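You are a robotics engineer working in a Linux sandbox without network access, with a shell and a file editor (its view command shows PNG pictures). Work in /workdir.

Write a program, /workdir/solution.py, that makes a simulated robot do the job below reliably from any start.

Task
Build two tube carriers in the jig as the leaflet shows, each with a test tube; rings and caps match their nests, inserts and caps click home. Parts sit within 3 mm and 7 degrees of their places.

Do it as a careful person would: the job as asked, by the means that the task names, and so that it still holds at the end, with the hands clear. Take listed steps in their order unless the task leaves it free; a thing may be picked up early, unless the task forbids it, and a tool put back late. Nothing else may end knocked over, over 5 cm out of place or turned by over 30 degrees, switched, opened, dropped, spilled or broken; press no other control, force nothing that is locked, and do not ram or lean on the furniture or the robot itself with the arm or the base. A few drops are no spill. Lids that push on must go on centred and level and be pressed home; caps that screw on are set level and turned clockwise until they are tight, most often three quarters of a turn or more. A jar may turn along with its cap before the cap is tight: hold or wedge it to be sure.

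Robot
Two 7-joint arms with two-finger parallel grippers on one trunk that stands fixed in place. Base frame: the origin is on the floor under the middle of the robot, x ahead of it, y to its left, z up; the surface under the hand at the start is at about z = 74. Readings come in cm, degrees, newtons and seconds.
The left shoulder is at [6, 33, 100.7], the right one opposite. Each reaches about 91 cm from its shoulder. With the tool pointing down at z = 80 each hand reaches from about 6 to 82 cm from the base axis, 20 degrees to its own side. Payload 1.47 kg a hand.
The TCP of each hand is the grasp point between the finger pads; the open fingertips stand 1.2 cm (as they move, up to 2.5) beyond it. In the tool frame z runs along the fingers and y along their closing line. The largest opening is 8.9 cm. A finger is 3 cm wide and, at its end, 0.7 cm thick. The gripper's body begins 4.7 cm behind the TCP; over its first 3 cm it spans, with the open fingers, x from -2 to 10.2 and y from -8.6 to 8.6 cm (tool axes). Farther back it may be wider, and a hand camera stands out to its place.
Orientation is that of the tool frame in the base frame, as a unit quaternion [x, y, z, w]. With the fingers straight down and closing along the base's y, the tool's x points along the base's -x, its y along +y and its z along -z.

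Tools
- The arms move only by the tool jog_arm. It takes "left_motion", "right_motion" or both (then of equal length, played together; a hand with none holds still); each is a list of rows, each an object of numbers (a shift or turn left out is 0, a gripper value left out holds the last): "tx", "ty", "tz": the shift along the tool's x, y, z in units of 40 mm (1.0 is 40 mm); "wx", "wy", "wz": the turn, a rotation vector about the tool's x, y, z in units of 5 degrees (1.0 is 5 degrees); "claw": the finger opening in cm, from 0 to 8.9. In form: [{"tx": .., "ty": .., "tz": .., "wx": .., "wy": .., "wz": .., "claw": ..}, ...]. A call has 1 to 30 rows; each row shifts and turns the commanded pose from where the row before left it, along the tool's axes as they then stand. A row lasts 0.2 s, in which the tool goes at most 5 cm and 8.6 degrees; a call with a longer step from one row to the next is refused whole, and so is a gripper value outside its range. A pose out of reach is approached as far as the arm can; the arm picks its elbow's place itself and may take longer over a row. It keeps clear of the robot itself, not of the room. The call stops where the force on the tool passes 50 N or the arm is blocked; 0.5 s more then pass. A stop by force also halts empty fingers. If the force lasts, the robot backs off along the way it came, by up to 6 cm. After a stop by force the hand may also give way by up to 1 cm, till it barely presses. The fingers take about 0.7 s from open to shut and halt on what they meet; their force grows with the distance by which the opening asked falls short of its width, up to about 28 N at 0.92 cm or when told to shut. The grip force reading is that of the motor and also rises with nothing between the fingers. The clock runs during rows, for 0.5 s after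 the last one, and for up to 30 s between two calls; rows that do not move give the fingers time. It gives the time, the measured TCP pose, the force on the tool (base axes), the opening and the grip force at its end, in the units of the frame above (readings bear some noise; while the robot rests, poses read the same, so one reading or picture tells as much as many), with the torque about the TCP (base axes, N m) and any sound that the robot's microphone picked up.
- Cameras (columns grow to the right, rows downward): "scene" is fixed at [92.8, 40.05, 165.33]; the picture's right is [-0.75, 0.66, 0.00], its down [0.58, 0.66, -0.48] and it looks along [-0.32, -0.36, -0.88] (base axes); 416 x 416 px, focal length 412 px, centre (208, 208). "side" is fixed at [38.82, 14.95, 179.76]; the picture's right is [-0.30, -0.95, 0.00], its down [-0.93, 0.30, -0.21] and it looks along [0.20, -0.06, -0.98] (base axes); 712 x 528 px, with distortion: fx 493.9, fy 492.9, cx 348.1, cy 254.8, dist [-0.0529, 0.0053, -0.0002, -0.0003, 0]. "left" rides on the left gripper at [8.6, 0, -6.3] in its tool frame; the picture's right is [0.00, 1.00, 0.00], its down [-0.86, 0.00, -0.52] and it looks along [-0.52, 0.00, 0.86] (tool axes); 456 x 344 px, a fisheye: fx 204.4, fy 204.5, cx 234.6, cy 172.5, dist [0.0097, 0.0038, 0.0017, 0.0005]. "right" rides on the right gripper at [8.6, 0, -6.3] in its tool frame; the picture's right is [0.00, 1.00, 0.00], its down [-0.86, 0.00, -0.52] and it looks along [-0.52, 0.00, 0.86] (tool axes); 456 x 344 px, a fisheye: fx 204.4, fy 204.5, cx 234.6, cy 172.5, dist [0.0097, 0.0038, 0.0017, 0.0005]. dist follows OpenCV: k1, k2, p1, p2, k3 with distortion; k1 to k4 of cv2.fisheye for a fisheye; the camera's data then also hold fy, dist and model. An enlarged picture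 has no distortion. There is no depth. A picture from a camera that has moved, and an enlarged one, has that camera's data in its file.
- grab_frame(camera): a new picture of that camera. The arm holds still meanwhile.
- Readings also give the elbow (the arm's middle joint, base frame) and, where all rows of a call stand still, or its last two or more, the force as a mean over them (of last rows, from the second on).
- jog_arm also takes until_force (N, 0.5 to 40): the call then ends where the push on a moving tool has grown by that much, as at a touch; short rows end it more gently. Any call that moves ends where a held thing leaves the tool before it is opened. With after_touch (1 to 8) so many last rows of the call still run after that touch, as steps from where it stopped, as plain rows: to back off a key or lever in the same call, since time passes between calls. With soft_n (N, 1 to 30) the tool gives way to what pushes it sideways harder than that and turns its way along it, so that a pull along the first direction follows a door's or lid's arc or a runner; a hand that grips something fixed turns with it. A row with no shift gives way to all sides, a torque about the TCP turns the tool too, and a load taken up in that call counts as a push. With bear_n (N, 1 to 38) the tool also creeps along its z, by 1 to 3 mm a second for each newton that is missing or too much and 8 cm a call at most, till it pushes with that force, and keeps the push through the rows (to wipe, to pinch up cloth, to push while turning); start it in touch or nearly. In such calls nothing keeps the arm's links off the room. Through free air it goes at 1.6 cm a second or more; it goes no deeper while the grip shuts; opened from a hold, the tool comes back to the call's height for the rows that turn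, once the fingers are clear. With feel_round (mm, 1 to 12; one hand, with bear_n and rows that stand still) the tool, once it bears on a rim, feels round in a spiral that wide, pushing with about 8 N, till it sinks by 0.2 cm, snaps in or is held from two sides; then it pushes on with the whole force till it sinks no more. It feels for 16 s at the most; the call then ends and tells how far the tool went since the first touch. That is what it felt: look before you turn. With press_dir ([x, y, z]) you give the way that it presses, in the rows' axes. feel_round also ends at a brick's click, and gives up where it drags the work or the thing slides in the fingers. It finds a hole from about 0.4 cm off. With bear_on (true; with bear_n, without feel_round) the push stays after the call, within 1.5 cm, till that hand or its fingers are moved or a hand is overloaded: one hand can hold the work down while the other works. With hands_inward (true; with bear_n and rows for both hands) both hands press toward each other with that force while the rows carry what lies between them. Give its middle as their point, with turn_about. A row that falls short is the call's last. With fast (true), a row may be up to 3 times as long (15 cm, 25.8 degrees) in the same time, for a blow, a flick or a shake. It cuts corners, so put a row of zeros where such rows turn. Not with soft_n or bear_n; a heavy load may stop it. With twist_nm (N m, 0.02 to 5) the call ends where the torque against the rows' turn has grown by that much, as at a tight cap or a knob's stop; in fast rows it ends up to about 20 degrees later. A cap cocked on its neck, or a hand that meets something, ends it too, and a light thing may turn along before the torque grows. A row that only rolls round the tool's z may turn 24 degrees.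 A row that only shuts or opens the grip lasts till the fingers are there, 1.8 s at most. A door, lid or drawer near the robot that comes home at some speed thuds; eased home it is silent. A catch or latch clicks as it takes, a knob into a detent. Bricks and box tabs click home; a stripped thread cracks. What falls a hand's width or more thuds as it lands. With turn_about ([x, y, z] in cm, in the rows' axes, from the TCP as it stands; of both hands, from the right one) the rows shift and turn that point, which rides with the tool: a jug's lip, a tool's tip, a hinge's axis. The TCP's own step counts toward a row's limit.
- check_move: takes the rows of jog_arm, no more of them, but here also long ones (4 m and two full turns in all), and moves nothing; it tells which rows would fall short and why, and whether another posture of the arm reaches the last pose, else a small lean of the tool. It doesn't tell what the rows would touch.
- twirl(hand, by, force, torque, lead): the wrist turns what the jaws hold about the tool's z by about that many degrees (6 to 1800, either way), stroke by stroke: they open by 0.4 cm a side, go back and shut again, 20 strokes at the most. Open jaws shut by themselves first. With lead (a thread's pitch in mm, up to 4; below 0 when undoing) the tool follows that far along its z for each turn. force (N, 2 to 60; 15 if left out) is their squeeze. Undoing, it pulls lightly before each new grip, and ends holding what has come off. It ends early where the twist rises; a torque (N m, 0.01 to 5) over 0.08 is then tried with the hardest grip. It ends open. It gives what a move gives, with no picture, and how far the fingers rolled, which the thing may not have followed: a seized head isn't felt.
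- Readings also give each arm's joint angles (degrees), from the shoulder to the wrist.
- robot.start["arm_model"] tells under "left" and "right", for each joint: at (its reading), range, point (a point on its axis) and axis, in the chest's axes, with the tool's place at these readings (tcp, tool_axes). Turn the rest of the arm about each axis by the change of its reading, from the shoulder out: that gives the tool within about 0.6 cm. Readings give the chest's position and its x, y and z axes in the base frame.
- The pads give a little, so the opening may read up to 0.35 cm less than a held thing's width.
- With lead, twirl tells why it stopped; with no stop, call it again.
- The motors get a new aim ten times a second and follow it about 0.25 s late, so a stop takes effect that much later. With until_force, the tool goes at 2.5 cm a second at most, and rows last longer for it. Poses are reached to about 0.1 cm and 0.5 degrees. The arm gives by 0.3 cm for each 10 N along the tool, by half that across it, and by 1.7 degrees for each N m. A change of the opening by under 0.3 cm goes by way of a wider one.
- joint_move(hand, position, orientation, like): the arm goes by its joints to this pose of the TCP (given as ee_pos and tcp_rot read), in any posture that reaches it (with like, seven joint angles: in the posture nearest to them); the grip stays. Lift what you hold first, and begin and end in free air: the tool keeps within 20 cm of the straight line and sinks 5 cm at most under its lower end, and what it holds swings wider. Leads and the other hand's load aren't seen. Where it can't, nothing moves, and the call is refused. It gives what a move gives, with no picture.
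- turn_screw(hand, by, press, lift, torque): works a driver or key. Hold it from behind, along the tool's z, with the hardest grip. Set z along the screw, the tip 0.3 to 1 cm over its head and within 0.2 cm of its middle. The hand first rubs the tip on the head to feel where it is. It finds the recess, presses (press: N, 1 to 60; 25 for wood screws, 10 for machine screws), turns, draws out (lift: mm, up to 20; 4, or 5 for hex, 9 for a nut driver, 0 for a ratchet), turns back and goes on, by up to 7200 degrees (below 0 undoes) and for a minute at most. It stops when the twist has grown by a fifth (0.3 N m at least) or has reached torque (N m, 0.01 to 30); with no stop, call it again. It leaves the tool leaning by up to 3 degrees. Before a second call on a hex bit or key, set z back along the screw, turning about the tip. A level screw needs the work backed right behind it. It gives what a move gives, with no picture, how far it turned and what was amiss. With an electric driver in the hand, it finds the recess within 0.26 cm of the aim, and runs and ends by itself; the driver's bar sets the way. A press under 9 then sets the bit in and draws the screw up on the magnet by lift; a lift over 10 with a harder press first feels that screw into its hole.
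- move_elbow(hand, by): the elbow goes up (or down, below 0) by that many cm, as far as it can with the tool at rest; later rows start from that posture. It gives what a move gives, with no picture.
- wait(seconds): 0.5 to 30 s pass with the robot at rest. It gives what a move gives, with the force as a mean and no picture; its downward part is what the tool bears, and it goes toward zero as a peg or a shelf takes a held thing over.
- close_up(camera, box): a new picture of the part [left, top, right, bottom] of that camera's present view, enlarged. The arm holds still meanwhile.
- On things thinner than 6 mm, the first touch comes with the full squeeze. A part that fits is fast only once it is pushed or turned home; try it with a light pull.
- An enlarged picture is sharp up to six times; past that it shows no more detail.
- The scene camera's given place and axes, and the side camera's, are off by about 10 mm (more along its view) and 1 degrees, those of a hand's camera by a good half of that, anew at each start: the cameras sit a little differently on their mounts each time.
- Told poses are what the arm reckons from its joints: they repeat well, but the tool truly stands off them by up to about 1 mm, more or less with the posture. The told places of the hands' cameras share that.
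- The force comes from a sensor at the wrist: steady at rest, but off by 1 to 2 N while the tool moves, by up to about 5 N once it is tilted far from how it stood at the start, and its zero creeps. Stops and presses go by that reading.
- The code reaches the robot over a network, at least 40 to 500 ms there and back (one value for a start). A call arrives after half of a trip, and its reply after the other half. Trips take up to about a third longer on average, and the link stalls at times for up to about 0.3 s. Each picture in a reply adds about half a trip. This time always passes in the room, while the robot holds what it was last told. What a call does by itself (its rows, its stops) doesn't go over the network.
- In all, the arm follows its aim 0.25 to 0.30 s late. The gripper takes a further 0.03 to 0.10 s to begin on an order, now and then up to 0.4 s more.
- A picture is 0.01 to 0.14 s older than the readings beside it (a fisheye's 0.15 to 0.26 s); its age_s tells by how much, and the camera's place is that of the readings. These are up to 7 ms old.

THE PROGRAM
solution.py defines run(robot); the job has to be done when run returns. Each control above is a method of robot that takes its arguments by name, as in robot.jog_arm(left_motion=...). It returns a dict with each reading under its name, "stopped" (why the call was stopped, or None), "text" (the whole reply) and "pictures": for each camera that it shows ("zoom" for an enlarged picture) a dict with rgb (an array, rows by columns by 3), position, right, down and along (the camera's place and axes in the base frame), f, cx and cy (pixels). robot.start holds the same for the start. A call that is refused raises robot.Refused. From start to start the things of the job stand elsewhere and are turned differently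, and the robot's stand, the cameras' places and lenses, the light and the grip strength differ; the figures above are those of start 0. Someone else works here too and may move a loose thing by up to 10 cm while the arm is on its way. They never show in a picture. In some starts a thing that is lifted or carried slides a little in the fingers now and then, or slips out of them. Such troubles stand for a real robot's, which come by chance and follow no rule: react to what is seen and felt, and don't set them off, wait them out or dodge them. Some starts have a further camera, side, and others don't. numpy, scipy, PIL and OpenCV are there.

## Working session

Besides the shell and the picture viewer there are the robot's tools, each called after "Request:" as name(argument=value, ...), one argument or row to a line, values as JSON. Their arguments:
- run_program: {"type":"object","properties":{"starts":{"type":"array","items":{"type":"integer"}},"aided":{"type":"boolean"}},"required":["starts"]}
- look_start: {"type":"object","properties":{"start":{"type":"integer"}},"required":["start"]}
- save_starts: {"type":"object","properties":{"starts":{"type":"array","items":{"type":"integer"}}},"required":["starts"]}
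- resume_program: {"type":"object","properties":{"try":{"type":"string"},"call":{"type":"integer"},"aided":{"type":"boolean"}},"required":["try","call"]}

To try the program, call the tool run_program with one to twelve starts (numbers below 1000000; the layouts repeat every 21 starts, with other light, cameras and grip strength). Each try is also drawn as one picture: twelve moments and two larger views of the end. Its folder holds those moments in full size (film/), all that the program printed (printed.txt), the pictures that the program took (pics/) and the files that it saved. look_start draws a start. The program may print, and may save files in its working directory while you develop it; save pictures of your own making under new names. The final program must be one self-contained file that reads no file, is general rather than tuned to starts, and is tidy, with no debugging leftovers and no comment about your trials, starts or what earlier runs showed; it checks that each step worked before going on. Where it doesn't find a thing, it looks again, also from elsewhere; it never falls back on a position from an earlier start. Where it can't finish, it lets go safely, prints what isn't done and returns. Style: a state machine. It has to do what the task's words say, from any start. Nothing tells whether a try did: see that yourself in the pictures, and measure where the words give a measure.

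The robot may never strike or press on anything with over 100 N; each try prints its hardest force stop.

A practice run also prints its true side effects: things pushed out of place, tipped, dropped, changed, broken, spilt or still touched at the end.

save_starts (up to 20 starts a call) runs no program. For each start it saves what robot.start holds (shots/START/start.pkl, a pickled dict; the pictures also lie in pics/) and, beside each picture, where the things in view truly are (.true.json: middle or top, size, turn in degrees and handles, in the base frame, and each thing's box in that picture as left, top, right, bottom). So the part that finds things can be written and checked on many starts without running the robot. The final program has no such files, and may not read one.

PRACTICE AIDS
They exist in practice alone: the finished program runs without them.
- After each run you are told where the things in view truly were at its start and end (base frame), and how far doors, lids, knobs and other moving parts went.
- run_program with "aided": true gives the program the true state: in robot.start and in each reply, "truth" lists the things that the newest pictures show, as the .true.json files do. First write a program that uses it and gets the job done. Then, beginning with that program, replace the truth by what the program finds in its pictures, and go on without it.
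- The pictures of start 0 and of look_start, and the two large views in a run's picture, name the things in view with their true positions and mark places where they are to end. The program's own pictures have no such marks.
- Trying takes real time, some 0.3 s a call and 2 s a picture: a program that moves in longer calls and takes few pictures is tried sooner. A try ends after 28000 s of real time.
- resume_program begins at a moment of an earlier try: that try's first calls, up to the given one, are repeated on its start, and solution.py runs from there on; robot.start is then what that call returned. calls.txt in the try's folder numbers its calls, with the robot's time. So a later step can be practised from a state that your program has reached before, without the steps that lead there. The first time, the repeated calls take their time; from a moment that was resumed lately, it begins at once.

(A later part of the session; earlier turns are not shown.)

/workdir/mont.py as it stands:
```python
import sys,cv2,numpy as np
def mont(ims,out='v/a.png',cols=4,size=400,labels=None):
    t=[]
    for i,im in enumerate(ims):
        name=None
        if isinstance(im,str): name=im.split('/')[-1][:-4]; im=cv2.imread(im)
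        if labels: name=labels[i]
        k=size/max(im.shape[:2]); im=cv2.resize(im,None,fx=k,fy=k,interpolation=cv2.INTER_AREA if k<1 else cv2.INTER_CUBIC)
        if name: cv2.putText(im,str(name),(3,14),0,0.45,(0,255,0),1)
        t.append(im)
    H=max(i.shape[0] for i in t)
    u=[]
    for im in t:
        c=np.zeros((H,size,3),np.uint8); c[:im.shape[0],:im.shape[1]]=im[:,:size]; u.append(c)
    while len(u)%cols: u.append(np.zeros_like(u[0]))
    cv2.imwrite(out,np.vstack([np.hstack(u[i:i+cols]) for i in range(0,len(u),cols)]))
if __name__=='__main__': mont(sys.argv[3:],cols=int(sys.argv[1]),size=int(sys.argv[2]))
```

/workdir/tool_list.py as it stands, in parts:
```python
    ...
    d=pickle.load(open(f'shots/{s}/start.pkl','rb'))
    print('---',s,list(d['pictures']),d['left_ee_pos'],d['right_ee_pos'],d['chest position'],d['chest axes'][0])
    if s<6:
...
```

View /workdir/v/a.png

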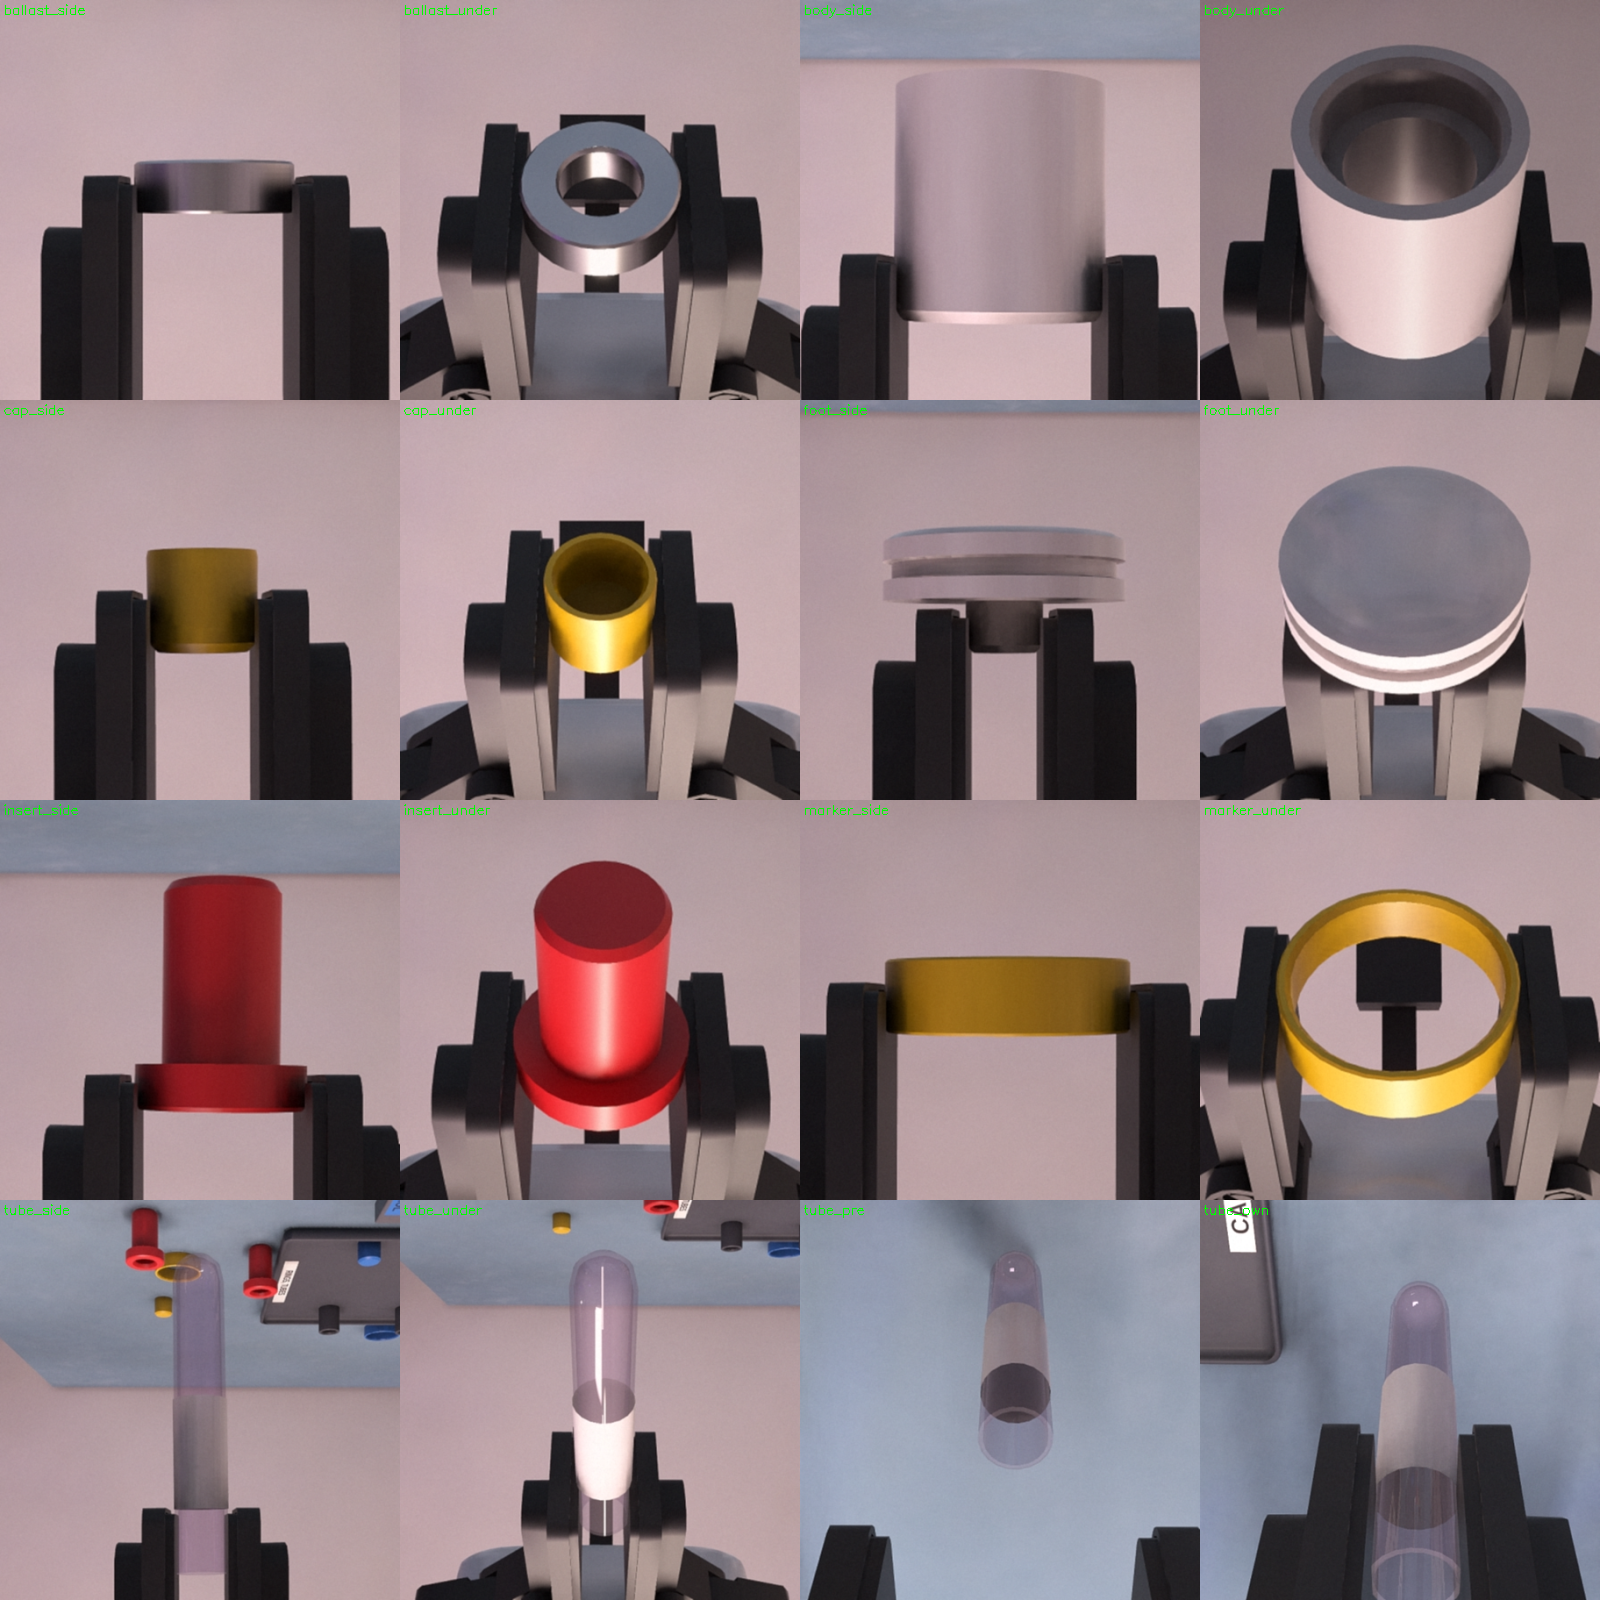

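```bash
cd /workdir
mkdir -p src; cat > src/10_head.py <<'E'
"""Builds two tube carriers in the jig.

Every part is a solid of revolution, so its pose is a point (the middle of its underside) and an axis.
The hand cameras find the parts by fitting such models to the edges in their pictures.
A state machine then fetches the parts in the leaflet's order, seats each one and checks it.
Lengths are in cm, forces in N and angles in degrees.
"""
import itertools
from dataclasses import dataclass, field

import cv2
import numpy as np
from scipy.optimize import least_squares
from scipy.spatial.transform import Rotation

UP = np.array([0.0, 0.0, 1.0])


def unit(v):
    v = np.asarray(v, float)
    return v / np.maximum(np.linalg.norm(v, axis=-1, keepdims=True), 1e-9)


def level(heading):
    """The horizontal unit vector with this heading."""
    return np.array([np.cos(np.radians(heading)), np.sin(np.radians(heading)), 0.0])


def heading_of(v):
    return np.degrees(np.arctan2(v[1], v[0]))


def angle_between(a, b):
    return np.degrees(np.arccos(np.clip(unit(a) @ unit(b), -1, 1)))


def wrap(angle):
    return (angle + 180) % 360 - 180


def frame_about(axis, toward):
    """Columns x, y, z with z along the axis and x as near to `toward` as it can be."""
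    x = toward - axis * (toward @ axis)
    if np.linalg.norm(x) < 1e-6:
        x = np.cross(axis, [0.6, 0.8, 0.1])
    x = unit(x)
    return np.column_stack([x, np.cross(axis, x), axis])


E
cat > src/20_shape.py <<'E'
# ---------------------------------------------------------------- shapes

class Shape:
    """A solid of revolution. Its profile lists (radius, height), anticlockwise round the material."""

    CELL = 0.01

    def __init__(self, profile, opaque=None, round_end=0.0):
        self.profile = np.array(profile, float)
        self.radius, self.height = self.profile.max(0)
        self.round_end = round_end
        self.clear = opaque is not None
        self.opaque = np.array(opaque if self.clear else profile, float)
        section = np.zeros((int(self.height / self.CELL) + 9, int(self.radius / self.CELL) + 9), np.uint8)
        cv2.fillPoly(section, [np.round(self.opaque / self.CELL).astype(np.int32) + [0, 4]], 1)
        section[:4] = 0
        self.section = cv2.erode(section, np.ones((4, 4), np.uint8), borderType=cv2.BORDER_REPLICATE) > 0

    def hides(self, points, eye):
        """Which lines from the points to the eye pass through the material (all in the shape's frame)."""
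        way = unit(eye - points)
        middle = np.array([0, 0, self.height / 2])
        reach = np.hypot(self.radius, self.height / 2)
        nearest = ((middle - points) * way).sum(1)
        steps = np.maximum(nearest - reach, 0.03)[:, None] + np.arange(0, 2 * reach, 0.05)
        x, y, z = (points[:, None, k] + steps * way[:, None, k] for k in range(3))
        rows = np.clip((z / self.CELL + 4.5).astype(int), 0, self.section.shape[0] - 1)
        columns = np.minimum((np.hypot(x, y) / self.CELL + 0.5).astype(int), self.section.shape[1] - 1)
        return self.section[rows, columns].any(1)

    def edges(self, eye, spacing):
        """Points, tangents and weights of the edges seen from the eye, which lies in the x-z plane."""
        a, b = self.profile, np.roll(self.profile, -1, 0)
        normals = unit(np.column_stack([b[:, 1] - a[:, 1], a[:, 0] - b[:, 0]]))
        found = []
        for i, (r, z) in enumerate(a):
            before, after = normals[i - 1], normals[i]
            if r > 0 and z > self.round_end - 1e-6 and (z > self.round_end or not self.round_end):
                count = max(10, int(2 * np.pi * r / spacing))
                turn = (np.arange(count) + 0.5) * 2 * np.pi / count
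                c, s = np.cos(turn), np.sin(turn)
                facing = [n[0] * (eye[0] * c - r) + n[1] * (eye[2] - z) > 0 for n in (before, after)]
                outer = before[0] * after[1] - before[1] * after[0] > 0
                weight = np.where(facing[0] != facing[1], 1.0 if outer else 0.0, 0.4 * facing[0])
                if self.clear:
                    weight = np.full(count, 1.0 if np.isclose(self.opaque[:, 1], z).any() else 0.4)
                found.append(np.column_stack([r * c, r * s, np.full(count, z), -s, c, 0 * c, weight]))
            length = np.linalg.norm(b[i] - a[i])
            if after[0] > 0.5 and length > 0.25 and eye[0] > 1e-3:
                c = (r - after[1] * (eye[2] - z) / after[0]) / eye[0]
                if abs(c) < 0.98:
                    count = max(1, int(length / spacing))
                    along = a[i] + np.outer((np.arange(count) + 0.5) / count, b[i] - a[i])
                    slope = unit(b[i] - a[i])
                    for s in (np.sqrt(1 - c * c), -np.sqrt(1 - c * c)):
                        rest = np.tile([slope[0] * c, slope[0] * s, slope[1], 1.0], (count, 1))
                        found.append(np.column_stack([along[:, 0] * c, along[:, 0] * s, along[:, 1], rest]))
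        if self.round_end:
            found.append(self._round_outline(eye, spacing))
        found = np.vstack(found)
        found = found[found[:, 6] > 0]
        found = found[~self.hides(found[:, :3], eye)]
        return found[:, :3], found[:, 3:6], found[:, 6]

    def _round_outline(self, eye, spacing):
        r = self.round_end
        middle = np.array([0, 0, r])
        x, y, z = frame_about(unit(eye - middle), UP).T
        sine = r / np.linalg.norm(eye - middle)
        turn = np.arange(0, 2 * np.pi, min(spacing / r, 0.6))[:, None]
        points = middle + r * (sine * z + np.sqrt(1 - sine ** 2) * (np.cos(turn) * x + np.sin(turn) * y))
        outline = np.column_stack([points, np.cos(turn) * y - np.sin(turn) * x, np.full(len(turn), 0.7)])
        return outline[points[:, 2] < r]

    def faces(self, eye, spacing):
        """Points on the opaque surface that the eye sees."""
        found = []
        for a, b in zip(self.opaque, np.roll(self.opaque, -1, 0)):
            length = np.linalg.norm(b - a)
            if length < 0.08 or max(a[0], b[0]) == 0:
                continue
            normal = np.array([b[1] - a[1], a[0] - b[0]]) / length
            count = max(1, int(length / spacing))
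            for r, z in a + np.outer((np.arange(count) + 0.5) / count, b - a):
                turn = np.linspace(0, 2 * np.pi, max(6, int(2 * np.pi * r / spacing)), endpoint=False)
                points = np.column_stack([r * np.cos(turn), r * np.sin(turn), np.full(len(turn), z)])
                outward = np.column_stack([normal[0] * np.cos(turn), normal[0] * np.sin(turn), 0 * turn + normal[1]])
                found.append(points[(unit(eye - points) * outward).sum(1) > 0.25])
        found = np.vstack(found)
        return found[~self.hides(found, eye)]


@dataclass
class Solid:
    """A shape at a pose: `base` is the middle of its underside, `axis` points to its top."""

    shape: Shape
    base: np.ndarray
    axis: np.ndarray = field(default_factory=UP.copy)

    def at(self, height):
        return self.base + height * self.axis

    @property
    def middle(self):
        return self.at(self.shape.height / 2)

    def moved(self, shift):
        return Solid(self.shape, self.base + shift, self.axis)

    def hides(self, points, eye):
        frame = frame_about(self.axis, eye - self.base)
        return self.shape.hides((points - self.base) @ frame, (eye - self.base) @ frame)

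    def edges(self, eye, spacing):
        frame = frame_about(self.axis, eye - self.base)
        points, tangents, weights = self.shape.edges((eye - self.base) @ frame, spacing)
        return self.base + points @ frame.T, tangents @ frame.T, weights

    def faces(self, eye, spacing):
        frame = frame_about(self.axis, eye - self.base)
        return self.base + self.shape.faces((eye - self.base) @ frame, spacing) @ frame.T


@dataclass
class Block:
    """A box with the corners `low` and `high` in the frame that `origin` and `axes` give."""

    origin: np.ndarray
    axes: np.ndarray
    low: np.ndarray
    high: np.ndarray

    def hides(self, points, eye):
        start, way = (points - self.origin) @ self.axes, (eye - points) @ self.axes + 1e-9
        one, other = (self.low - start) / way, (self.high - start) / way
        enter, leave = np.minimum(one, other).max(1), np.maximum(one, other).min(1)
        return (enter < leave) & (leave > 0) & (enter < 1)

    def corners(self):
        return self.origin + np.array(list(itertools.product(*zip(self.low, self.high)))) @ self.axes.T


E
cat > src/30_view.py <<'E'
# ---------------------------------------------------------------- pictures

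class View:
    """One picture of a hand camera, with the camera's pose corrected by its mount's error."""

    def __init__(self, picture, mount=np.zeros(6), blockers=()):
        self.rgb = np.asarray(picture["rgb"])
        self.size = np.array(self.rgb.shape[1::-1])
        self.told_eye = np.array(picture["position"], float)
        told = np.column_stack([picture["right"], picture["down"], picture["along"]])
        self.told_axes = Rotation.from_matrix(told).as_matrix()
        self.focal = np.array([picture["f"], picture.get("fy", picture["f"])], float)
        self.centre = np.array([picture["cx"], picture["cy"]], float) - 0.5
        self.bend = np.array(picture["dist"], float) if picture.get("model") == "fisheye" else None
        self.blockers = list(blockers)
        self.correct(mount)
        self.smooth = cv2.GaussianBlur(np.sqrt(self.rgb.astype(np.float32) + 8), (0, 0), 0.8)
        self._slopes = {}

    def correct(self, mount):
        self.eye = self.told_eye + self.told_axes @ mount[:3]
        self.axes = self.told_axes @ Rotation.from_rotvec(mount[3:]).as_matrix()

    def _bent(self, angle):
        return angle * (1 + sum(k * angle ** (2 * i + 2) for i, k in enumerate(self.bend)))

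    def project(self, points):
        p = (points - self.eye) @ self.axes
        if self.bend is None:
            return self.centre + self.focal * p[..., :2] / np.maximum(p[..., 2:], 1e-3)
        off = np.maximum(np.linalg.norm(p[..., :2], axis=-1, keepdims=True), 1e-9)
        return self.centre + self.focal * p[..., :2] / off * self._bent(np.arctan2(off, p[..., 2:]))

    def rays(self, pixels):
        p = (np.asarray(pixels, float) - self.centre) / self.focal
        if self.bend is None:
            return unit(np.concatenate([p, np.ones_like(p[..., :1])], -1)) @ self.axes.T
        off = np.maximum(np.linalg.norm(p, axis=-1, keepdims=True), 1e-9)
        angle = off
        for _ in range(5):
            angle = angle * off / self._bent(angle)
        return np.concatenate([p / off * np.sin(angle), np.cos(angle)], -1) @ self.axes.T

    def on_level(self, pixels, height):
        """Where the pixels' rays meet the horizontal plane at this height."""
        rays = self.rays(pixels)
        return self.eye + rays * (height - self.eye[2]) / np.minimum(rays[..., 2:], -1e-3)

    def pixel_size(self, point):
        """The length that one pixel covers at the point."""
        across = frame_about(unit(point - self.eye), self.axes[:, 0]).T[:2] * 0.1
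        return 0.1 / np.linalg.norm(self.project(point + across) - self.project(point), axis=1).mean()

    def shows(self, points, blockers=(), margin=3):
        pixels = self.project(points)
        shown = ((pixels >= margin) & (pixels <= self.size - 1 - margin)).all(-1)
        for blocker in [*self.blockers, *blockers]:
            shown &= ~blocker.hides(points, self.eye)
        return shown

    def sample(self, image, pixels):
        pixels = np.asarray(pixels, np.float32)
        grid = pixels if pixels.ndim == 3 else pixels[None]
        values = cv2.remap(image, grid, None, cv2.INTER_LINEAR, borderMode=cv2.BORDER_REPLICATE)
        return values if pixels.ndim == 3 else values[0]

    def slopes(self, shrink):
        """Edge directions as double-angle vectors of length 0 to 1, and the slope of the picture's grain."""
        if shrink not in self._slopes:
            image = self.smooth
            if shrink > 1:
                image = image[:len(image) // shrink * shrink, :image.shape[1] // shrink * shrink]
                image = cv2.resize(image, None, fx=1 / shrink, fy=1 / shrink, interpolation=cv2.INTER_AREA)
                image = cv2.GaussianBlur(image, (0, 0), 0.7)
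            gx, gy = cv2.Scharr(image, -1, 1, 0) / 32, cv2.Scharr(image, -1, 0, 1) / 32
            xx, yy, xy = (gx * gx).sum(2), (gy * gy).sum(2), (gx * gy).sum(2)
            power = xx + yy + 1e-9
            grain = max(float(np.sqrt(np.percentile(power[power > 1e-6], 40))), 0.02)
            strength = np.sqrt(power) / (np.sqrt(power) + 4 * grain) / power
            self._slopes[shrink] = np.dstack([(xx - yy) * strength, 2 * xy * strength]), grain
        return self._slopes[shrink]


@dataclass
class Fit:
    """A solid as fitted to a picture. `quality` is the share of its edges in view that the picture bears out."""

    solid: Solid
    quality: float
    in_view: float
    information: np.ndarray


def outline(view, solid, blockers=(), pitch=4.0):
    """The solid's edge points that the view shows, their normals in the picture, their weights and their share."""
    points, tangents, weights = solid.edges(view.eye, pitch * view.pixel_size(solid.middle))
    shown = view.shows(points, blockers)
    share = weights[shown].sum() / max(weights.sum(), 1e-9)
    points, tangents, weights = points[shown], tangents[shown], weights[shown]
    along = view.project(points + 0.01 * tangents) - view.project(points)
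    length = np.linalg.norm(along, axis=1)
    weights = weights * np.minimum(length / 0.01 * view.pixel_size(solid.middle), 1)
    return points, unit(along[:, ::-1] * [1, -1]), weights, share


def slide(view, solid, reach, blockers=(), peaks=1, level_only=True):
    """Slides the solid's outline over the picture by up to `reach` and returns (score, solid) at the best matches."""
    pixel = view.pixel_size(solid.middle)
    shrink = int(np.clip(0.03 / pixel + 0.5, 1, 3))
    points, normals, weights, _ = outline(view, solid, blockers, 2.5 * shrink)
    if len(points) < 8:
        return []
    slopes, _ = view.slopes(shrink)
    span = int(reach / pixel / shrink) + 1
    padded = cv2.copyMakeBorder(slopes, *[span + 1] * 4, cv2.BORDER_CONSTANT)
    cells = np.round((view.project(points) + 0.5) / shrink - 0.5).astype(int)
    corner = cells.min(0)
    pattern = np.zeros((*(cells.max(0) - corner + 1)[::-1], 2), np.float32)
    double = np.column_stack([normals[:, 0] ** 2 - normals[:, 1] ** 2, 2 * normals.prod(1)])
    np.add.at(pattern, tuple((cells - corner).T[::-1]), double * weights[:, None] / weights.sum())
    (x, y), (rows, columns) = corner + 1, pattern.shape[:2]
    scores = cv2.matchTemplate(padded[y:y + rows + 2 * span, x:x + columns + 2 * span], pattern, cv2.TM_CCORR)
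    found = []
    for _ in range(peaks):
        _, score, _, best = cv2.minMaxLoc(scores)
        cv2.circle(scores, best, 3, -1.0, -1)
        pixels = view.project(solid.middle) + (np.array(best) - span) * shrink
        if level_only:
            middle = view.on_level(pixels, solid.middle[2])
        else:
            middle = view.eye + view.rays(pixels) * np.linalg.norm(solid.middle - view.eye)
        found.append((score, solid.moved(middle - solid.middle)))
    return found


def nearest_edges(view, pixels, normals, width):
    """For each pixel, how far along its normal the best edge lies, and how sure that is (0 to 1)."""
    span = int(2.2 * width) + 2
    steps = np.arange(-span, span + 1)
    lines = pixels[:, None] + steps[None, :, None] * normals[:, None]
    along = normals[:, None, ::-1] * [1.2, -1.2]
    colours = sum(view.sample(view.smooth, lines + side * along) for side in (-1, 0, 1)) / 3
    slope = np.linalg.norm(colours[:, 2:] - colours[:, :-2], axis=2) / 2
    left, middle, right = slope[:, :-2], slope[:, 1:-1], slope[:, 2:]
    offsets = steps[2:-2] + np.clip(0.5 * (right - left) / np.maximum(2 * middle - left - right, 1e-6), -0.5, 0.5)
    grain = view.slopes(1)[1]
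    sure = np.where((middle >= left) & (middle > right), middle ** 2 / (middle ** 2 + (2.2 * grain) ** 2), 0)
    best = (sure * np.sqrt(middle) * np.exp(-0.5 * (offsets / width) ** 2)).argmax(1)[:, None]
    return np.take_along_axis(offsets, best, 1)[:, 0], np.take_along_axis(sure, best, 1)[:, 0]


def refine(view, solid, spread, blockers=(), axes=np.eye(3), expected=None, widths=(3, 2.2, 1.6, 1.2, 1.0, 1.0)):
    """Fits the solid to the edges near its outline.

    `spread` tells how far it may be from `expected`: three shifts along and three turns about `axes`.
    """
    expected = expected or solid
    prior = 1 / (np.array(spread, float) * ([1] * 3 + [np.pi / 180] * 3) + 1e-6) ** 2
    pixel = view.pixel_size(solid.middle)
    pitch = float(np.clip(0.05 / pixel, 1.5, 4))
    for turn, width in enumerate(widths):
        if turn % 3 == 0:
            points, normals, weights, share = outline(view, solid, blockers, pitch)
            if len(points) < 8:
                return Fit(solid, 0.0, 0.0, np.eye(3))
        pixels = view.project(points)
        offsets, sure = nearest_edges(view, pixels, normals, width)
        pull = np.column_stack([((view.project(points + 0.01 * e) - pixels) * normals).sum(1) / 0.01 for e in np.eye(3)])
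        rates = np.hstack([pull @ axes, np.cross(points - solid.middle, pull) @ axes])
        strayed = np.concatenate([(solid.middle - expected.middle) @ axes, np.cross(expected.axis, solid.axis) @ axes])
        step = np.zeros(6)
        for _ in range(3):
            trust = weights * sure / (1 + ((offsets - rates @ step) / (0.7 * width)) ** 2) ** 2
            trust = trust * min(1.0, 40 / max(trust.sum(), 1e-9))
            information = rates.T @ (rates * trust[:, None])
            step = np.linalg.solve(information + np.diag(prior), rates.T @ (trust * offsets) - prior * strayed)
        rotation, middle = Rotation.from_rotvec(axes @ step[3:]), solid.middle
        points = middle + axes @ step[:3] + rotation.apply(points - middle)
        solid = Solid(solid.shape, middle + axes @ step[:3] + rotation.apply(solid.base - middle), rotation.apply(solid.axis))
    borne = sure * np.exp(-0.5 * ((offsets - rates @ step) / 0.9) ** 2)
    return Fit(solid, float(weights @ borne / weights.sum()), float(share), axes @ information[:3, :3] @ axes.T)


E
cat > dev.py <<'E'
import glob,pickle,json,os,time
exec(''.join(open(f).read() for f in sorted(glob.glob('/workdir/src/*.py'))))
from mont import mont
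def draw(view,solids,blockers=(),k=2,crop=None,gamma=0.7):
    im=((view.rgb[:,:,::-1]/255.)**gamma*255).astype(np.uint8); im=cv2.resize(im,None,fx=k,fy=k,interpolation=cv2.INTER_CUBIC)
    al=[]
    for s in solids:
        p,n,w,_=outline(view,s,[b for b in blockers if b is not s],7/k*2)
        for q,ww in zip((view.project(p)+.5)*k-.5,w):
            cv2.circle(im,tuple(int(x) for x in np.round(q*16)),14,(0,255,0) if ww>.45 else (255,255,0),-1,cv2.LINE_AA,4); al.append(q)
    if crop and al:
        al=np.array(al);c=(al.min(0)+al.max(0))/2;h=(al.max(0)-al.min(0)).max()/2*crop
        x0,y0=np.maximum(c-h,0).astype(int);x1,y1=(c+h).astype(int);im=im[y0:y1,x0:x1]
    return im
E
cat > calib_shapes.py <<'E'
from dev import *
P=dict(fR=1.9,fH=1.0,fg0=.32,fg1=.66,fgr=1.76,fp=.6,fT=1.8,fc=.1,fcz=.1,
 aR=1.25,aH=.8,ai=.68,ac=.04,
 bR=1.64,bH=3.6,bc=.12,bi=.97,bic=1.09,bicz=.12,bv=1.32,bvc=1.42,bvcz=.12,bvz=.95,
 mR=1.9,mH=1.1,mi=1.7,mc=.05,
 iS=.92,iR=1.33,iH=3.5,iF=2.82,ic=.14,icz=.15,itc=.06,ii=.7,iic=.88,iicz=.25,
 cR=.87,cH=1.55,cc=.1,ccz=.1,ci=.69,cic=.75,
 tR=.65,tH=7.5,t0=3.35,t1=6.0,tL=.66,ti=.57,
 nR=2.42,nH=.5,ni=1.98,nic=2.1,nicz=.2)
def prof(k,p):
    g=type('G',(),p)
    if k=='foot': return [(0,0),(g.fR,0),(g.fR,g.fg0),(g.fgr,g.fg0),(g.fgr,g.fg1),(g.fR,g.fg1),(g.fR,g.fH),(g.fp,g.fH),(g.fp,g.fT-g.fcz),(g.fp-g.fc,g.fT),(0,g.fT)],{}
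    def ring(i,R,H,c): return [(i+c,0),(R-c,0),(R,c),(R,H-c),(R-c,H),(i+c,H),(i,H-c),(i,c)],{}
    if k=='ballast': return ring(g.ai,g.aR,g.aH,g.ac)
    if k=='marker': return ring(g.mi,g.mR,g.mH,g.mc)
    if k=='body': return [(g.bvc,0),(g.bR,0),(g.bR,g.bH-g.bc),(g.bR-g.bc,g.bH),(g.bic,g.bH),(g.bi,g.bH-g.bicz),(g.bi,g.bvz),(g.bv,g.bvz),(g.bv,g.bvcz)],{}
    if k=='insert': return [(0,0),(g.iS-g.ic,0),(g.iS,g.icz),(g.iS,g.iF),(g.iR,g.iF),(g.iR,g.iH-g.itc),(g.iR-g.itc,g.iH),(g.iic,g.iH),(g.ii,g.iH-g.iicz),(g.ii,.3),(0,.3)],{}
    if k=='cap': return [(g.cic,0),(g.cR,0),(g.cR,g.cH-g.ccz),(g.cR-g.cc,g.cH),(0,g.cH),(0,g.cH-.2),(g.ci,g.cH-.2),(g.ci,.1)],{}
    if k=='tube': return [(0,0),(g.tR*.7,g.tR*.3),(g.tR,g.tR),(g.tR,g.t0),(g.tR,g.t1),(g.tR,g.tH),(0,g.tH)],dict(opaque=[(g.tR-.07,g.t0),(g.tR,g.t0),(g.tR,g.t1),(g.tR-.07,g.t1)],round_end=g.tR)
    if k=='nest': return [(g.ni,0),(g.nR,0),(g.nR,g.nH),(g.nic,g.nH),(g.ni,g.nH-g.nicz)],{}
def shape(k,p):
    a,b=prof(k,p); return Shape(a,**b)
def fingers(st,h):
    t=np.array(st[h+'_ee_pos']);R=Rotation.from_quat(st[h+'_tcp_rot']).as_matrix();w=st[h+'_width']/2+.06
    d=np.interp(2*w,[0,1,2,3,4,5,7,8.9],[2.5,2.53,2.56,2.53,2.45,2.33,1.9,1.25])
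    return [Block(t,R,np.array([-1.55,w,-6]),np.array([1.55,w+1.5,d+.1])),Block(t,R,np.array([-1.55,-w-1.5,-6]),np.array([1.55,-w,d+.1]))]
obs=[]
for k,n,c,cnt in [('foot','foot',[62.3,32.7,74.4],3),('ballast','ballast',[78.1,38,74],3),('body','body',[50.2,6.9,74],3),('marker','markerb',[47.4,14.5,74],3),('nest','nesty',[68,6,75.6],3),('marker','markery',[47.2,-22.2,74],1),('insert','insert',[65.2,-37,74],3),('cap','cap',[62.8,-21.1,74.4],2)]:
    for i in range(cnt):
        p=pickle.load(open(f'runs/005_start0/{n}_{i}.pkl','rb')); obs.append(dict(k=k,name=f'{n}_{i}',p=p,cam='0'+p['cam'],obj=n,base=np.array(c,float),axis=UP,T=(np.zeros(3),np.eye(3))))
for k,x,y,tipz,w in [('foot',44.7,2.6,75.1,1.2),('body',39.2,-5.9,76.6,3.3),('ballast',38.9,-11.9,74.15,2.5),('insert',38,-23,77.0,2.7),('marker',40.1,-31.5,74.4,3.8),('cap',38.4,-41.1,74.6,1.8),('tube',46.1,-21.6,80,1.3)]:
    for v in('pre','own','side','under'):
        p=pickle.load(open(f'runs/006_start9/{k}_{v}.pkl','rb'));st=p['state']
        t=np.array(st['right_ee_pos']);R=Rotation.from_quat(st['right_tcp_rot']).as_matrix()
        o=dict(k=k,name=f'{k}_{v}',p=p,cam='9'+p['cam'])
        if v=='pre': o.update(obj=k+'9',base=np.array([x,y,74.]),axis=UP,T=(np.zeros(3),np.eye(3)))
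        else: o.update(obj=k+'held',base=t+R[:,2]*(tipz-74+2.52),axis=-R[:,2],T=(t,R),fing=True)
        obs.append(o)
def fitall(P,first):
    for o in obs:
        if first: o['v']=View(o['p'])
        v=o['v'];S=Solid(shape(o['k'],P),o['base'],o['axis'])
        bl=fingers(o['p']['state'],'right') if o.get('fing') else []
        if first:
            c=[]
            for d in np.arange(-1,1.1,.33):
                s=S.moved(unit(S.middle-v.eye)*d); c+=slide(v,s,1.3,level_only=False,peaks=2)
            c.sort(key=lambda a:-a[0])
            f=max((refine(v,s,[1,1,1,1,1,1]) for _,s in c[:4]),key=lambda f:f.quality)
        else:
            s=Solid(S.shape,o['S'].base,o['S'].axis)
            f=refine(v,s,[1,1,1,1,1,1],expected=Solid(S.shape,s.base,S.axis))
        o['S']=f.solid;o['q']=f.quality;o['info']=f.information
if __name__=='__main__':
    t=time.time();fitall(P,True);print(time.time()-t)
    print([(o['name'],round(o['q'],2)) for o in obs])
    mont([draw(o['v'],[o['S']],crop=1.15) for o in obs],cols=9,size=180)
E
python3 calib_shapes.py
```

```text
11.153245687484741
[('foot_0', 0.57), ('foot_1', 0.72), ('foot_2', 0.55), ('ballast_0', 0.54), ('ballast_1', 0.56), ('ballast_2', 0.58), ('body_0', 0.66), ('body_1', 0.68), ('body_2', 0.65), ('markerb_0', 0.66), ('markerb_1', 0.68), ('markerb_2', 0.71), ('nesty_0', 0.64), ('nesty_1', 0.74), ('nesty_2', 0.69), ('markery_0', 0.68), ('insert_0', 0.69), ('insert_1', 0.63), ('insert_2', 0.68), ('cap_0', 0.75), ('cap_1', 0.71), ('foot_pre', 0.69), ('foot_own', 0.5), ('foot_side', 0.56), ('foot_under', 0.72), ('body_pre', 0.68), ('body_own', 0.65), ('body_side', 0.65), ('body_under', 0.59), ('ballast_pre', 0.63), ('ballast_own', 0.56), ('ballast_side', 0.75), ('ballast_under', 0.64), ('insert_pre', 0.78), ('insert_own',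 0.64), ('insert_side', 0.84), ('insert_under', 0.72), ('marker_pre', 0.77), ('marker_own', 0.64), ('marker_side', 0.65), ('marker_under', 0.65), ('cap_pre', 0.76), ('cap_own', 0.64), ('cap_side', 0.76), ('cap_under', 0.75), ('tube_pre', 0.8), ('tube_own', 0.58), ('tube_side', 0.69), ('tube_under', 0.63)]
```

View /workdir/v/a.png

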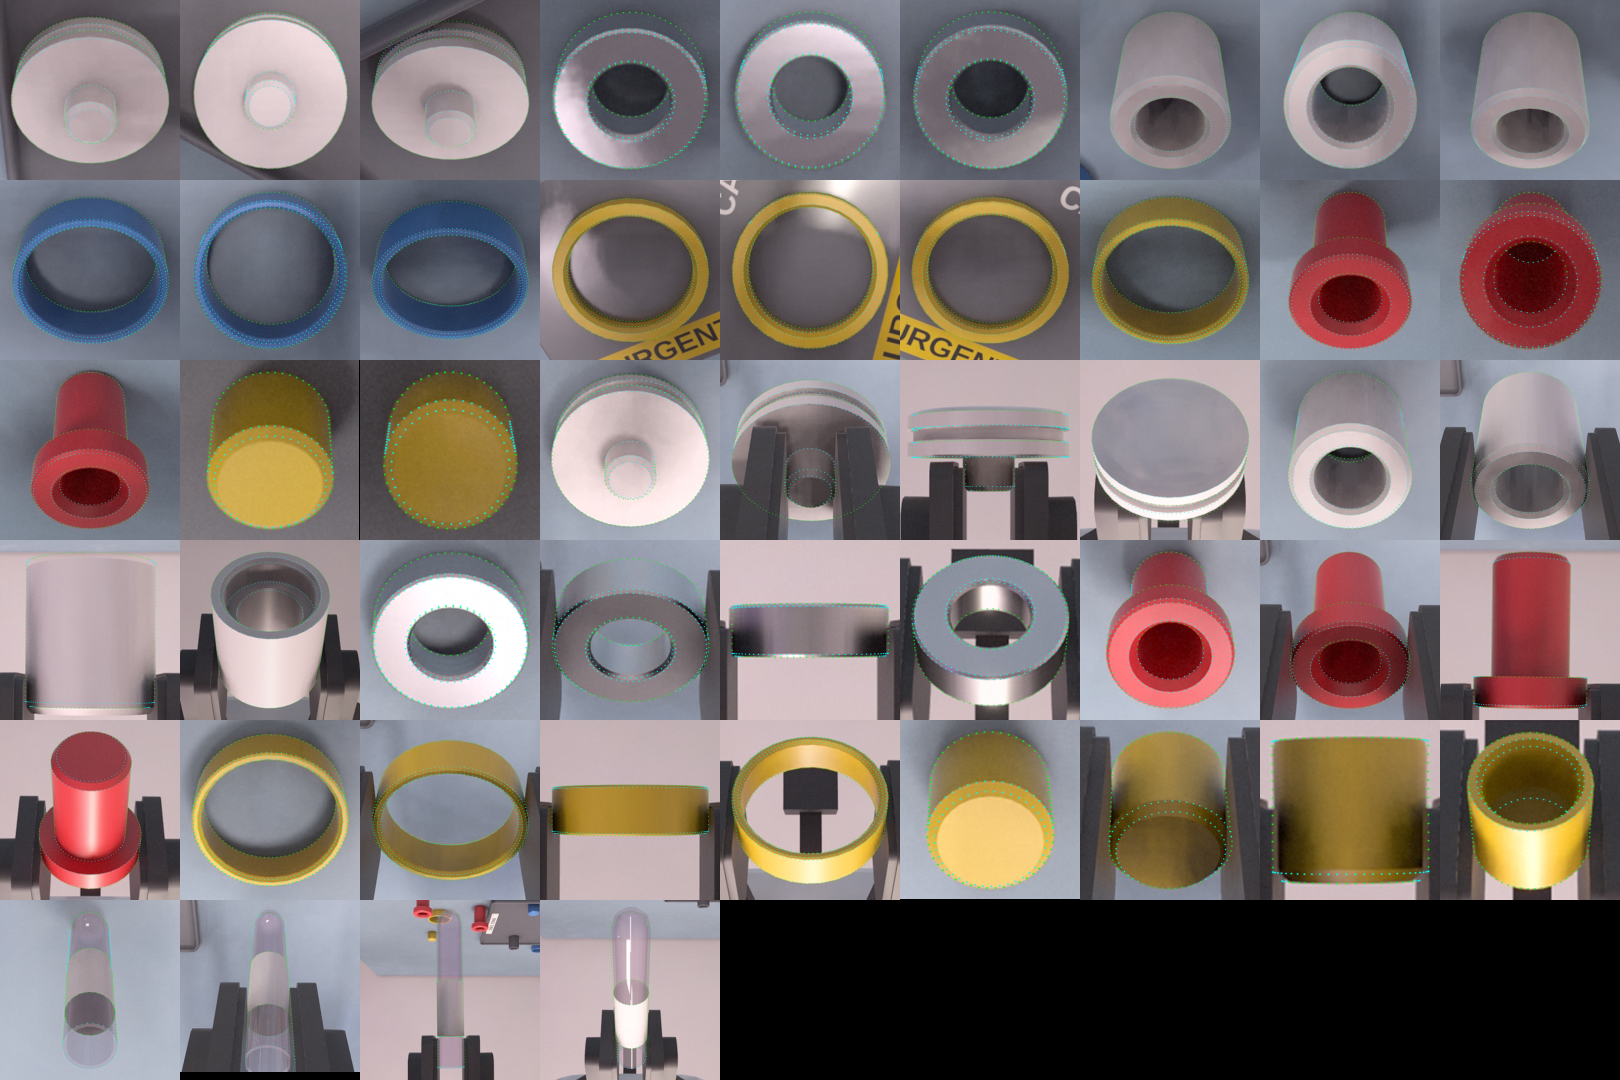

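```bash
cd /workdir; cat > calib2.py <<'E'
from calib_shapes import *
fitall(P,True)
gauge=dict(foot='fR',ballast='aR',body='bR',marker='mR',insert='iR',cap='cR',tube='tH',nest='nR')
pre=dict(foot='f',ballast='a',body='b',marker='m',insert='i',cap='c',tube='t',nest='n')
for it,width in enumerate([4,3,3,2,2,1.5,1.5,1.2]):
    for k in gauge:
        names=[n for n in P if n[0]==pre[k] and n!=gauge[k]]
        V=np.array(prof(k,P)[0],float)
        dV=[(np.array(prof(k,{**P,n:P[n]+1e-3})[0])-V)/1e-3 for n in names]
        H=np.eye(len(names))/0.03**2;g=np.zeros(len(names))
        for o in obs:
            if o['k']!=k: continue
            v=o['v'];S=o['S'];bl=fingers(o['p']['state'],'right') if o.get('fing') and ('own' in o['name']) else []
            pts,nr,w,_=outline(v,S,bl,3);px=v.project(pts);off,sure=nearest_edges(v,px,nr,width)
            pull=np.column_stack([((v.project(pts+.01*e)-px)*nr).sum(1)/.01 for e in np.eye(3)])
            z=(pts-S.base)@S.axis;rad=pts-S.base-z[:,None]*S.axis;r=np.linalg.norm(rad,axis=1);rad=unit(rad)
            q=np.column_stack([r,z]);A=V;B=np.roll(V,-1,0)
            t=np.clip(((q[:,None]-A)*(B-A)).sum(2)/((B-A)**2).sum(1),0,1);d=np.linalg.norm(q[:,None]-A-t[...,None]*(B-A),axis=2);j=d.argmin(1);t=t[np.arange(len(j)),j][:,None]
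            Js=np.column_stack([((D[j]*(1-t)+np.roll(D,-1,0)[j]*t)*np.column_stack([(pull*rad).sum(1),pull@S.axis])).sum(1) for D in dV])
            Jp=np.hstack([pull,np.cross(pts-S.middle,pull)])
            W=w*sure/(1+(off/(.7*width))**2)**2
            Hpp=Jp.T@(Jp*W[:,None])+np.diag([1,1,1,3000,3000,3000]);Hsp=Js.T@(Jp*W[:,None]);K=Hsp@np.linalg.inv(Hpp)
            H+=Js.T@(Js*W[:,None])-K@Hsp.T;g+=Js.T@(W*off)-K@(Jp.T@(W*off))
        for n,d in zip(names,np.linalg.solve(H,g)): P[n]+=d
    fitall(P,False)
    print(it,np.mean([o['q'] for o in obs]).round(3))
print({k:round(float(v),3) for k,v in P.items()})
pickle.dump((P,[{k:v for k,v in o.items() if k not in('v','p','S')}|dict(mid=o['S'].middle,axis=o['S'].axis,eye=o['v'].eye,axes=o['v'].axes,h=o['S'].shape.height,f=o['v'].focal[0]) for o in obs]),open('calib2.pkl','wb'))
E
python3 calib2.py
cat > calib3.py <<'E'
from dev import *
P,obs=pickle.load(open('calib2.pkl','rb'))
cams=sorted({o['cam'] for o in obs});objs=sorted({o['obj'] for o in obs});ks=sorted({o['k'] for o in obs})
def unpack(x): return dict(zip(cams,x[:24].reshape(4,6))),dict(zip(ks,x[24:32])),dict(zip(objs,x[32:].reshape(-1,3)))
def loc(o,M,sc):
    m=M[o['cam']];pc=(o['mid']-o['eye'])@o['axes']*(1+sc[o['k']]);Rm=Rotation.from_rotvec(m[3:]).as_matrix()
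    p=o['eye']+o['axes']@(m[:3]+Rm@pc);ax=o['axes']@Rm@o['axes'].T@o['axis']
    t,R=o['T'];return (p-t)@R,ax@R
def res(x):
    M,sc,L=unpack(x);r=[]
    for o in obs:
        p,ax=loc(o,M,sc);r+=list((p-L[o['obj']])/(.03 if o['cam']!='9left' else .08))
        if 'held' not in o['obj']: r+=list(ax[:2]/.01); r.append((p[2]-o['h']*(1+sc[o['k']])/2-o['base'][2])/(.06 if o['k']!='nest' else 1))
    for m in M.values(): r+=list(m/[.5,.5,.5,.01,.01,.01])
    r+=[s/.03 for s in sc.values()]
    return np.array(r)
x=np.zeros(32+3*len(objs));M,sc,L=unpack(x)
for o in obs: L[o['obj']][:]=loc(o,M,sc)[0]
s=least_squares(res,x,loss='soft_l1');M,sc,L=unpack(s.x)
for c in M: print(c,M[c][:3].round(2),np.degrees(M[c][3:]).round(2))
print({k:round(float(v),4) for k,v in sc.items()})
for k in L: print(k,L[k].round(2),[ (loc(o,M,sc)[0]-L[k]).round(2).tolist() for o in obs if o['obj']==k])
E
python3 calib3.py
```

```text
0 0.74
1 0.759
2 0.77
3 0.777
4 0.779
5 0.779
6 0.779
7 0.779
{'fR': 1.9, 'fH': 0.919, 'fg0': 0.307, 'fg1': 0.606, 'fgr': 1.742, 'fp': 0.609, 'fT': 1.726, 'fc': 0.125, 'fcz': 0.123, 'aR': 1.25, 'aH': 0.812, 'ai': 0.702, 'ac': 0.001, 'bR': 1.64, 'bH': 3.592, 'bc': 0.151, 'bi': 0.957, 'bic': 1.059, 'bicz': 0.147, 'bv': 1.282, 'bvc': 1.388, 'bvcz': 0.155, 'bvz': 0.834, 'mR': 1.9, 'mH': 1.11, 'mi': 1.721, 'mc': 0.043, 'iS': 0.914, 'iR': 1.33, 'iH': 3.491, 'iF': 2.794, 'ic': 0.1, 'icz': 0.147, 'itc': 0.071, 'ii': 0.693, 'iic': 0.851, 'iicz': 0.235, 'cR': 0.87, 'cH': 1.586, 'cc': 0.145, 'ccz': 0.156, 'ci': 0.697, 'cic': 0.756, 'tR': 0.638, 'tH': 7.5, 't0': 3.342, 't1': 5.978, 'tL': 0.66, 'ti': 0.57, 'nR': 2.42, 'nH': 0.406, 'ni': 1.968, 'nic': 2.077, 'nicz': 0.121}
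0left [ 0.13 -0.01  0.57] [-0.08  0.15  0.12]
0right [0.08 0.14 0.31] [-0.01 -0.05 -0.01]
9left [-0.09  0.08  0.78] [ 0.16 -0.01  0.15]
9right [-0.04 -0.04  0.62] [-0.1  -0.45 -0.22]
{'ballast': -0.0298, 'body': -0.0019, 'cap': -0.0305, 'foot': -0.0131, 'insert': 0.0079, 'marker': -0.0108, 'nest': -0.0322, 'tube': 0.0036}
ballast [78.16 38.06 74.4 ] [[-0.02, -0.0, -0.0], [-0.0, -0.02, -0.03], [0.02, 0.03, 0.03]]
ballast9 [ 38.88 -11.92  74.34] [[0.0, -0.0, -0.0]]
ballastheld [0.08 0.02 2.37] [[-0.0, 0.0, -0.0], [0.11, 0.01, -0.02], [-0.1, -0.02, 0.05]]
body [50.35  6.87 75.8 ] [[-0.0, -0.01, 0.02], [0.0, 0.0, -0.01], [-0.0, 0.01, -0.0]]
body9 [39.12 -5.95 75.77] [[0.0, -0.0, 0.0]]
bodyheld [-0.07  0.06  3.25] [[-0.01, 0.0, -0.02], [0.17, 0.02, 0.2], [-0.03, -0.05, 0.06]]
cap [ 62.78 -21.06  75.18] [[-0.0, 0.02, -0.0], [0.0, -0.02, 0.0]]
cap9 [ 38.34 -41.1   74.68] [[-0.0, 0.0, 0.0]]
capheld [-0.03  0.04  2.44] [[0.01, -0.0, 0.01], [-0.04, 0.07, -0.03], [-0.05, -0.04, -0.06]]
foot [62.36 32.79 75.31] [[-0.03, 0.02, -0.01], [0.01, 0.0, -0.01], [0.01, -0.02, 0.03]]
foot9 [44.72  2.54 74.95] [[-0.0, 0.0, -0.0]]
footheld [ 0.06 -0.02  2.75] [[-0.01, -0.01, -0.0], [0.06, 0.02, 0.04], [0.03, 0.05, -0.03]]
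insert [ 65.24 -36.96  75.77] [[-0.01, 0.01, -0.0], [-0.0, -0.0, -0.01], [0.02, -0.0, 0.01]]
insert9 [ 37.91 -23.07  75.74] [[0.0, -0.0, 0.0]]
insertheld [-0.02  0.02  3.73] [[0.0, 0.01, -0.0], [0.01, -0.02, -0.01], [-0.04, -0.03, 0.04]]
marker9 [ 40.   -31.56  74.56] [[0.0, -0.0, -0.0]]
markerb [47.45 14.47 74.52] [[0.02, 0.01, -0.01], [-0.01, -0.01, 0.01], [-0.0, -0.0, -0.0]]
markerheld [0.04 0.05 2.25] [[0.0, 0.01, -0.0], [0.03, -0.01, -0.02], [-0.04, -0.06, 0.03]]
markery [ 47.22 -22.17  74.54] [[0.0, -0.0, 0.0]]
nesty [67.82  6.08 75.87] [[-0.02, 0.02, -0.0], [0.01, -0.02, -0.0], [0.01, -0.0, 0.01]]
tube9 [ 45.98 -21.61  77.7 ] [[0.0, -0.0, -0.0]]
tubeheld [ 0.09 -0.01  4.57] [[0.0, -0.01, -0.02], [0.03, 0.03, 0.15], [-0.08, 0.01, 0.04]]
```

```bash
cd /workdir; cat > t.py <<'E'
from calib_shapes import *
P.update(pickle.load(open('calib2.pkl','rb'))[0])
obs[:]=[o for o in obs if o['name'] in('nesty_0','nesty_1','ballast_under','ballast_2','cap_under','ballast_own')]
fitall(P,True)
mont([draw(o['v'],[o['S']],crop=1.08,k=3) for o in obs],cols=3,size=520)
E
python3 t.py
```

```text
(no output)
```

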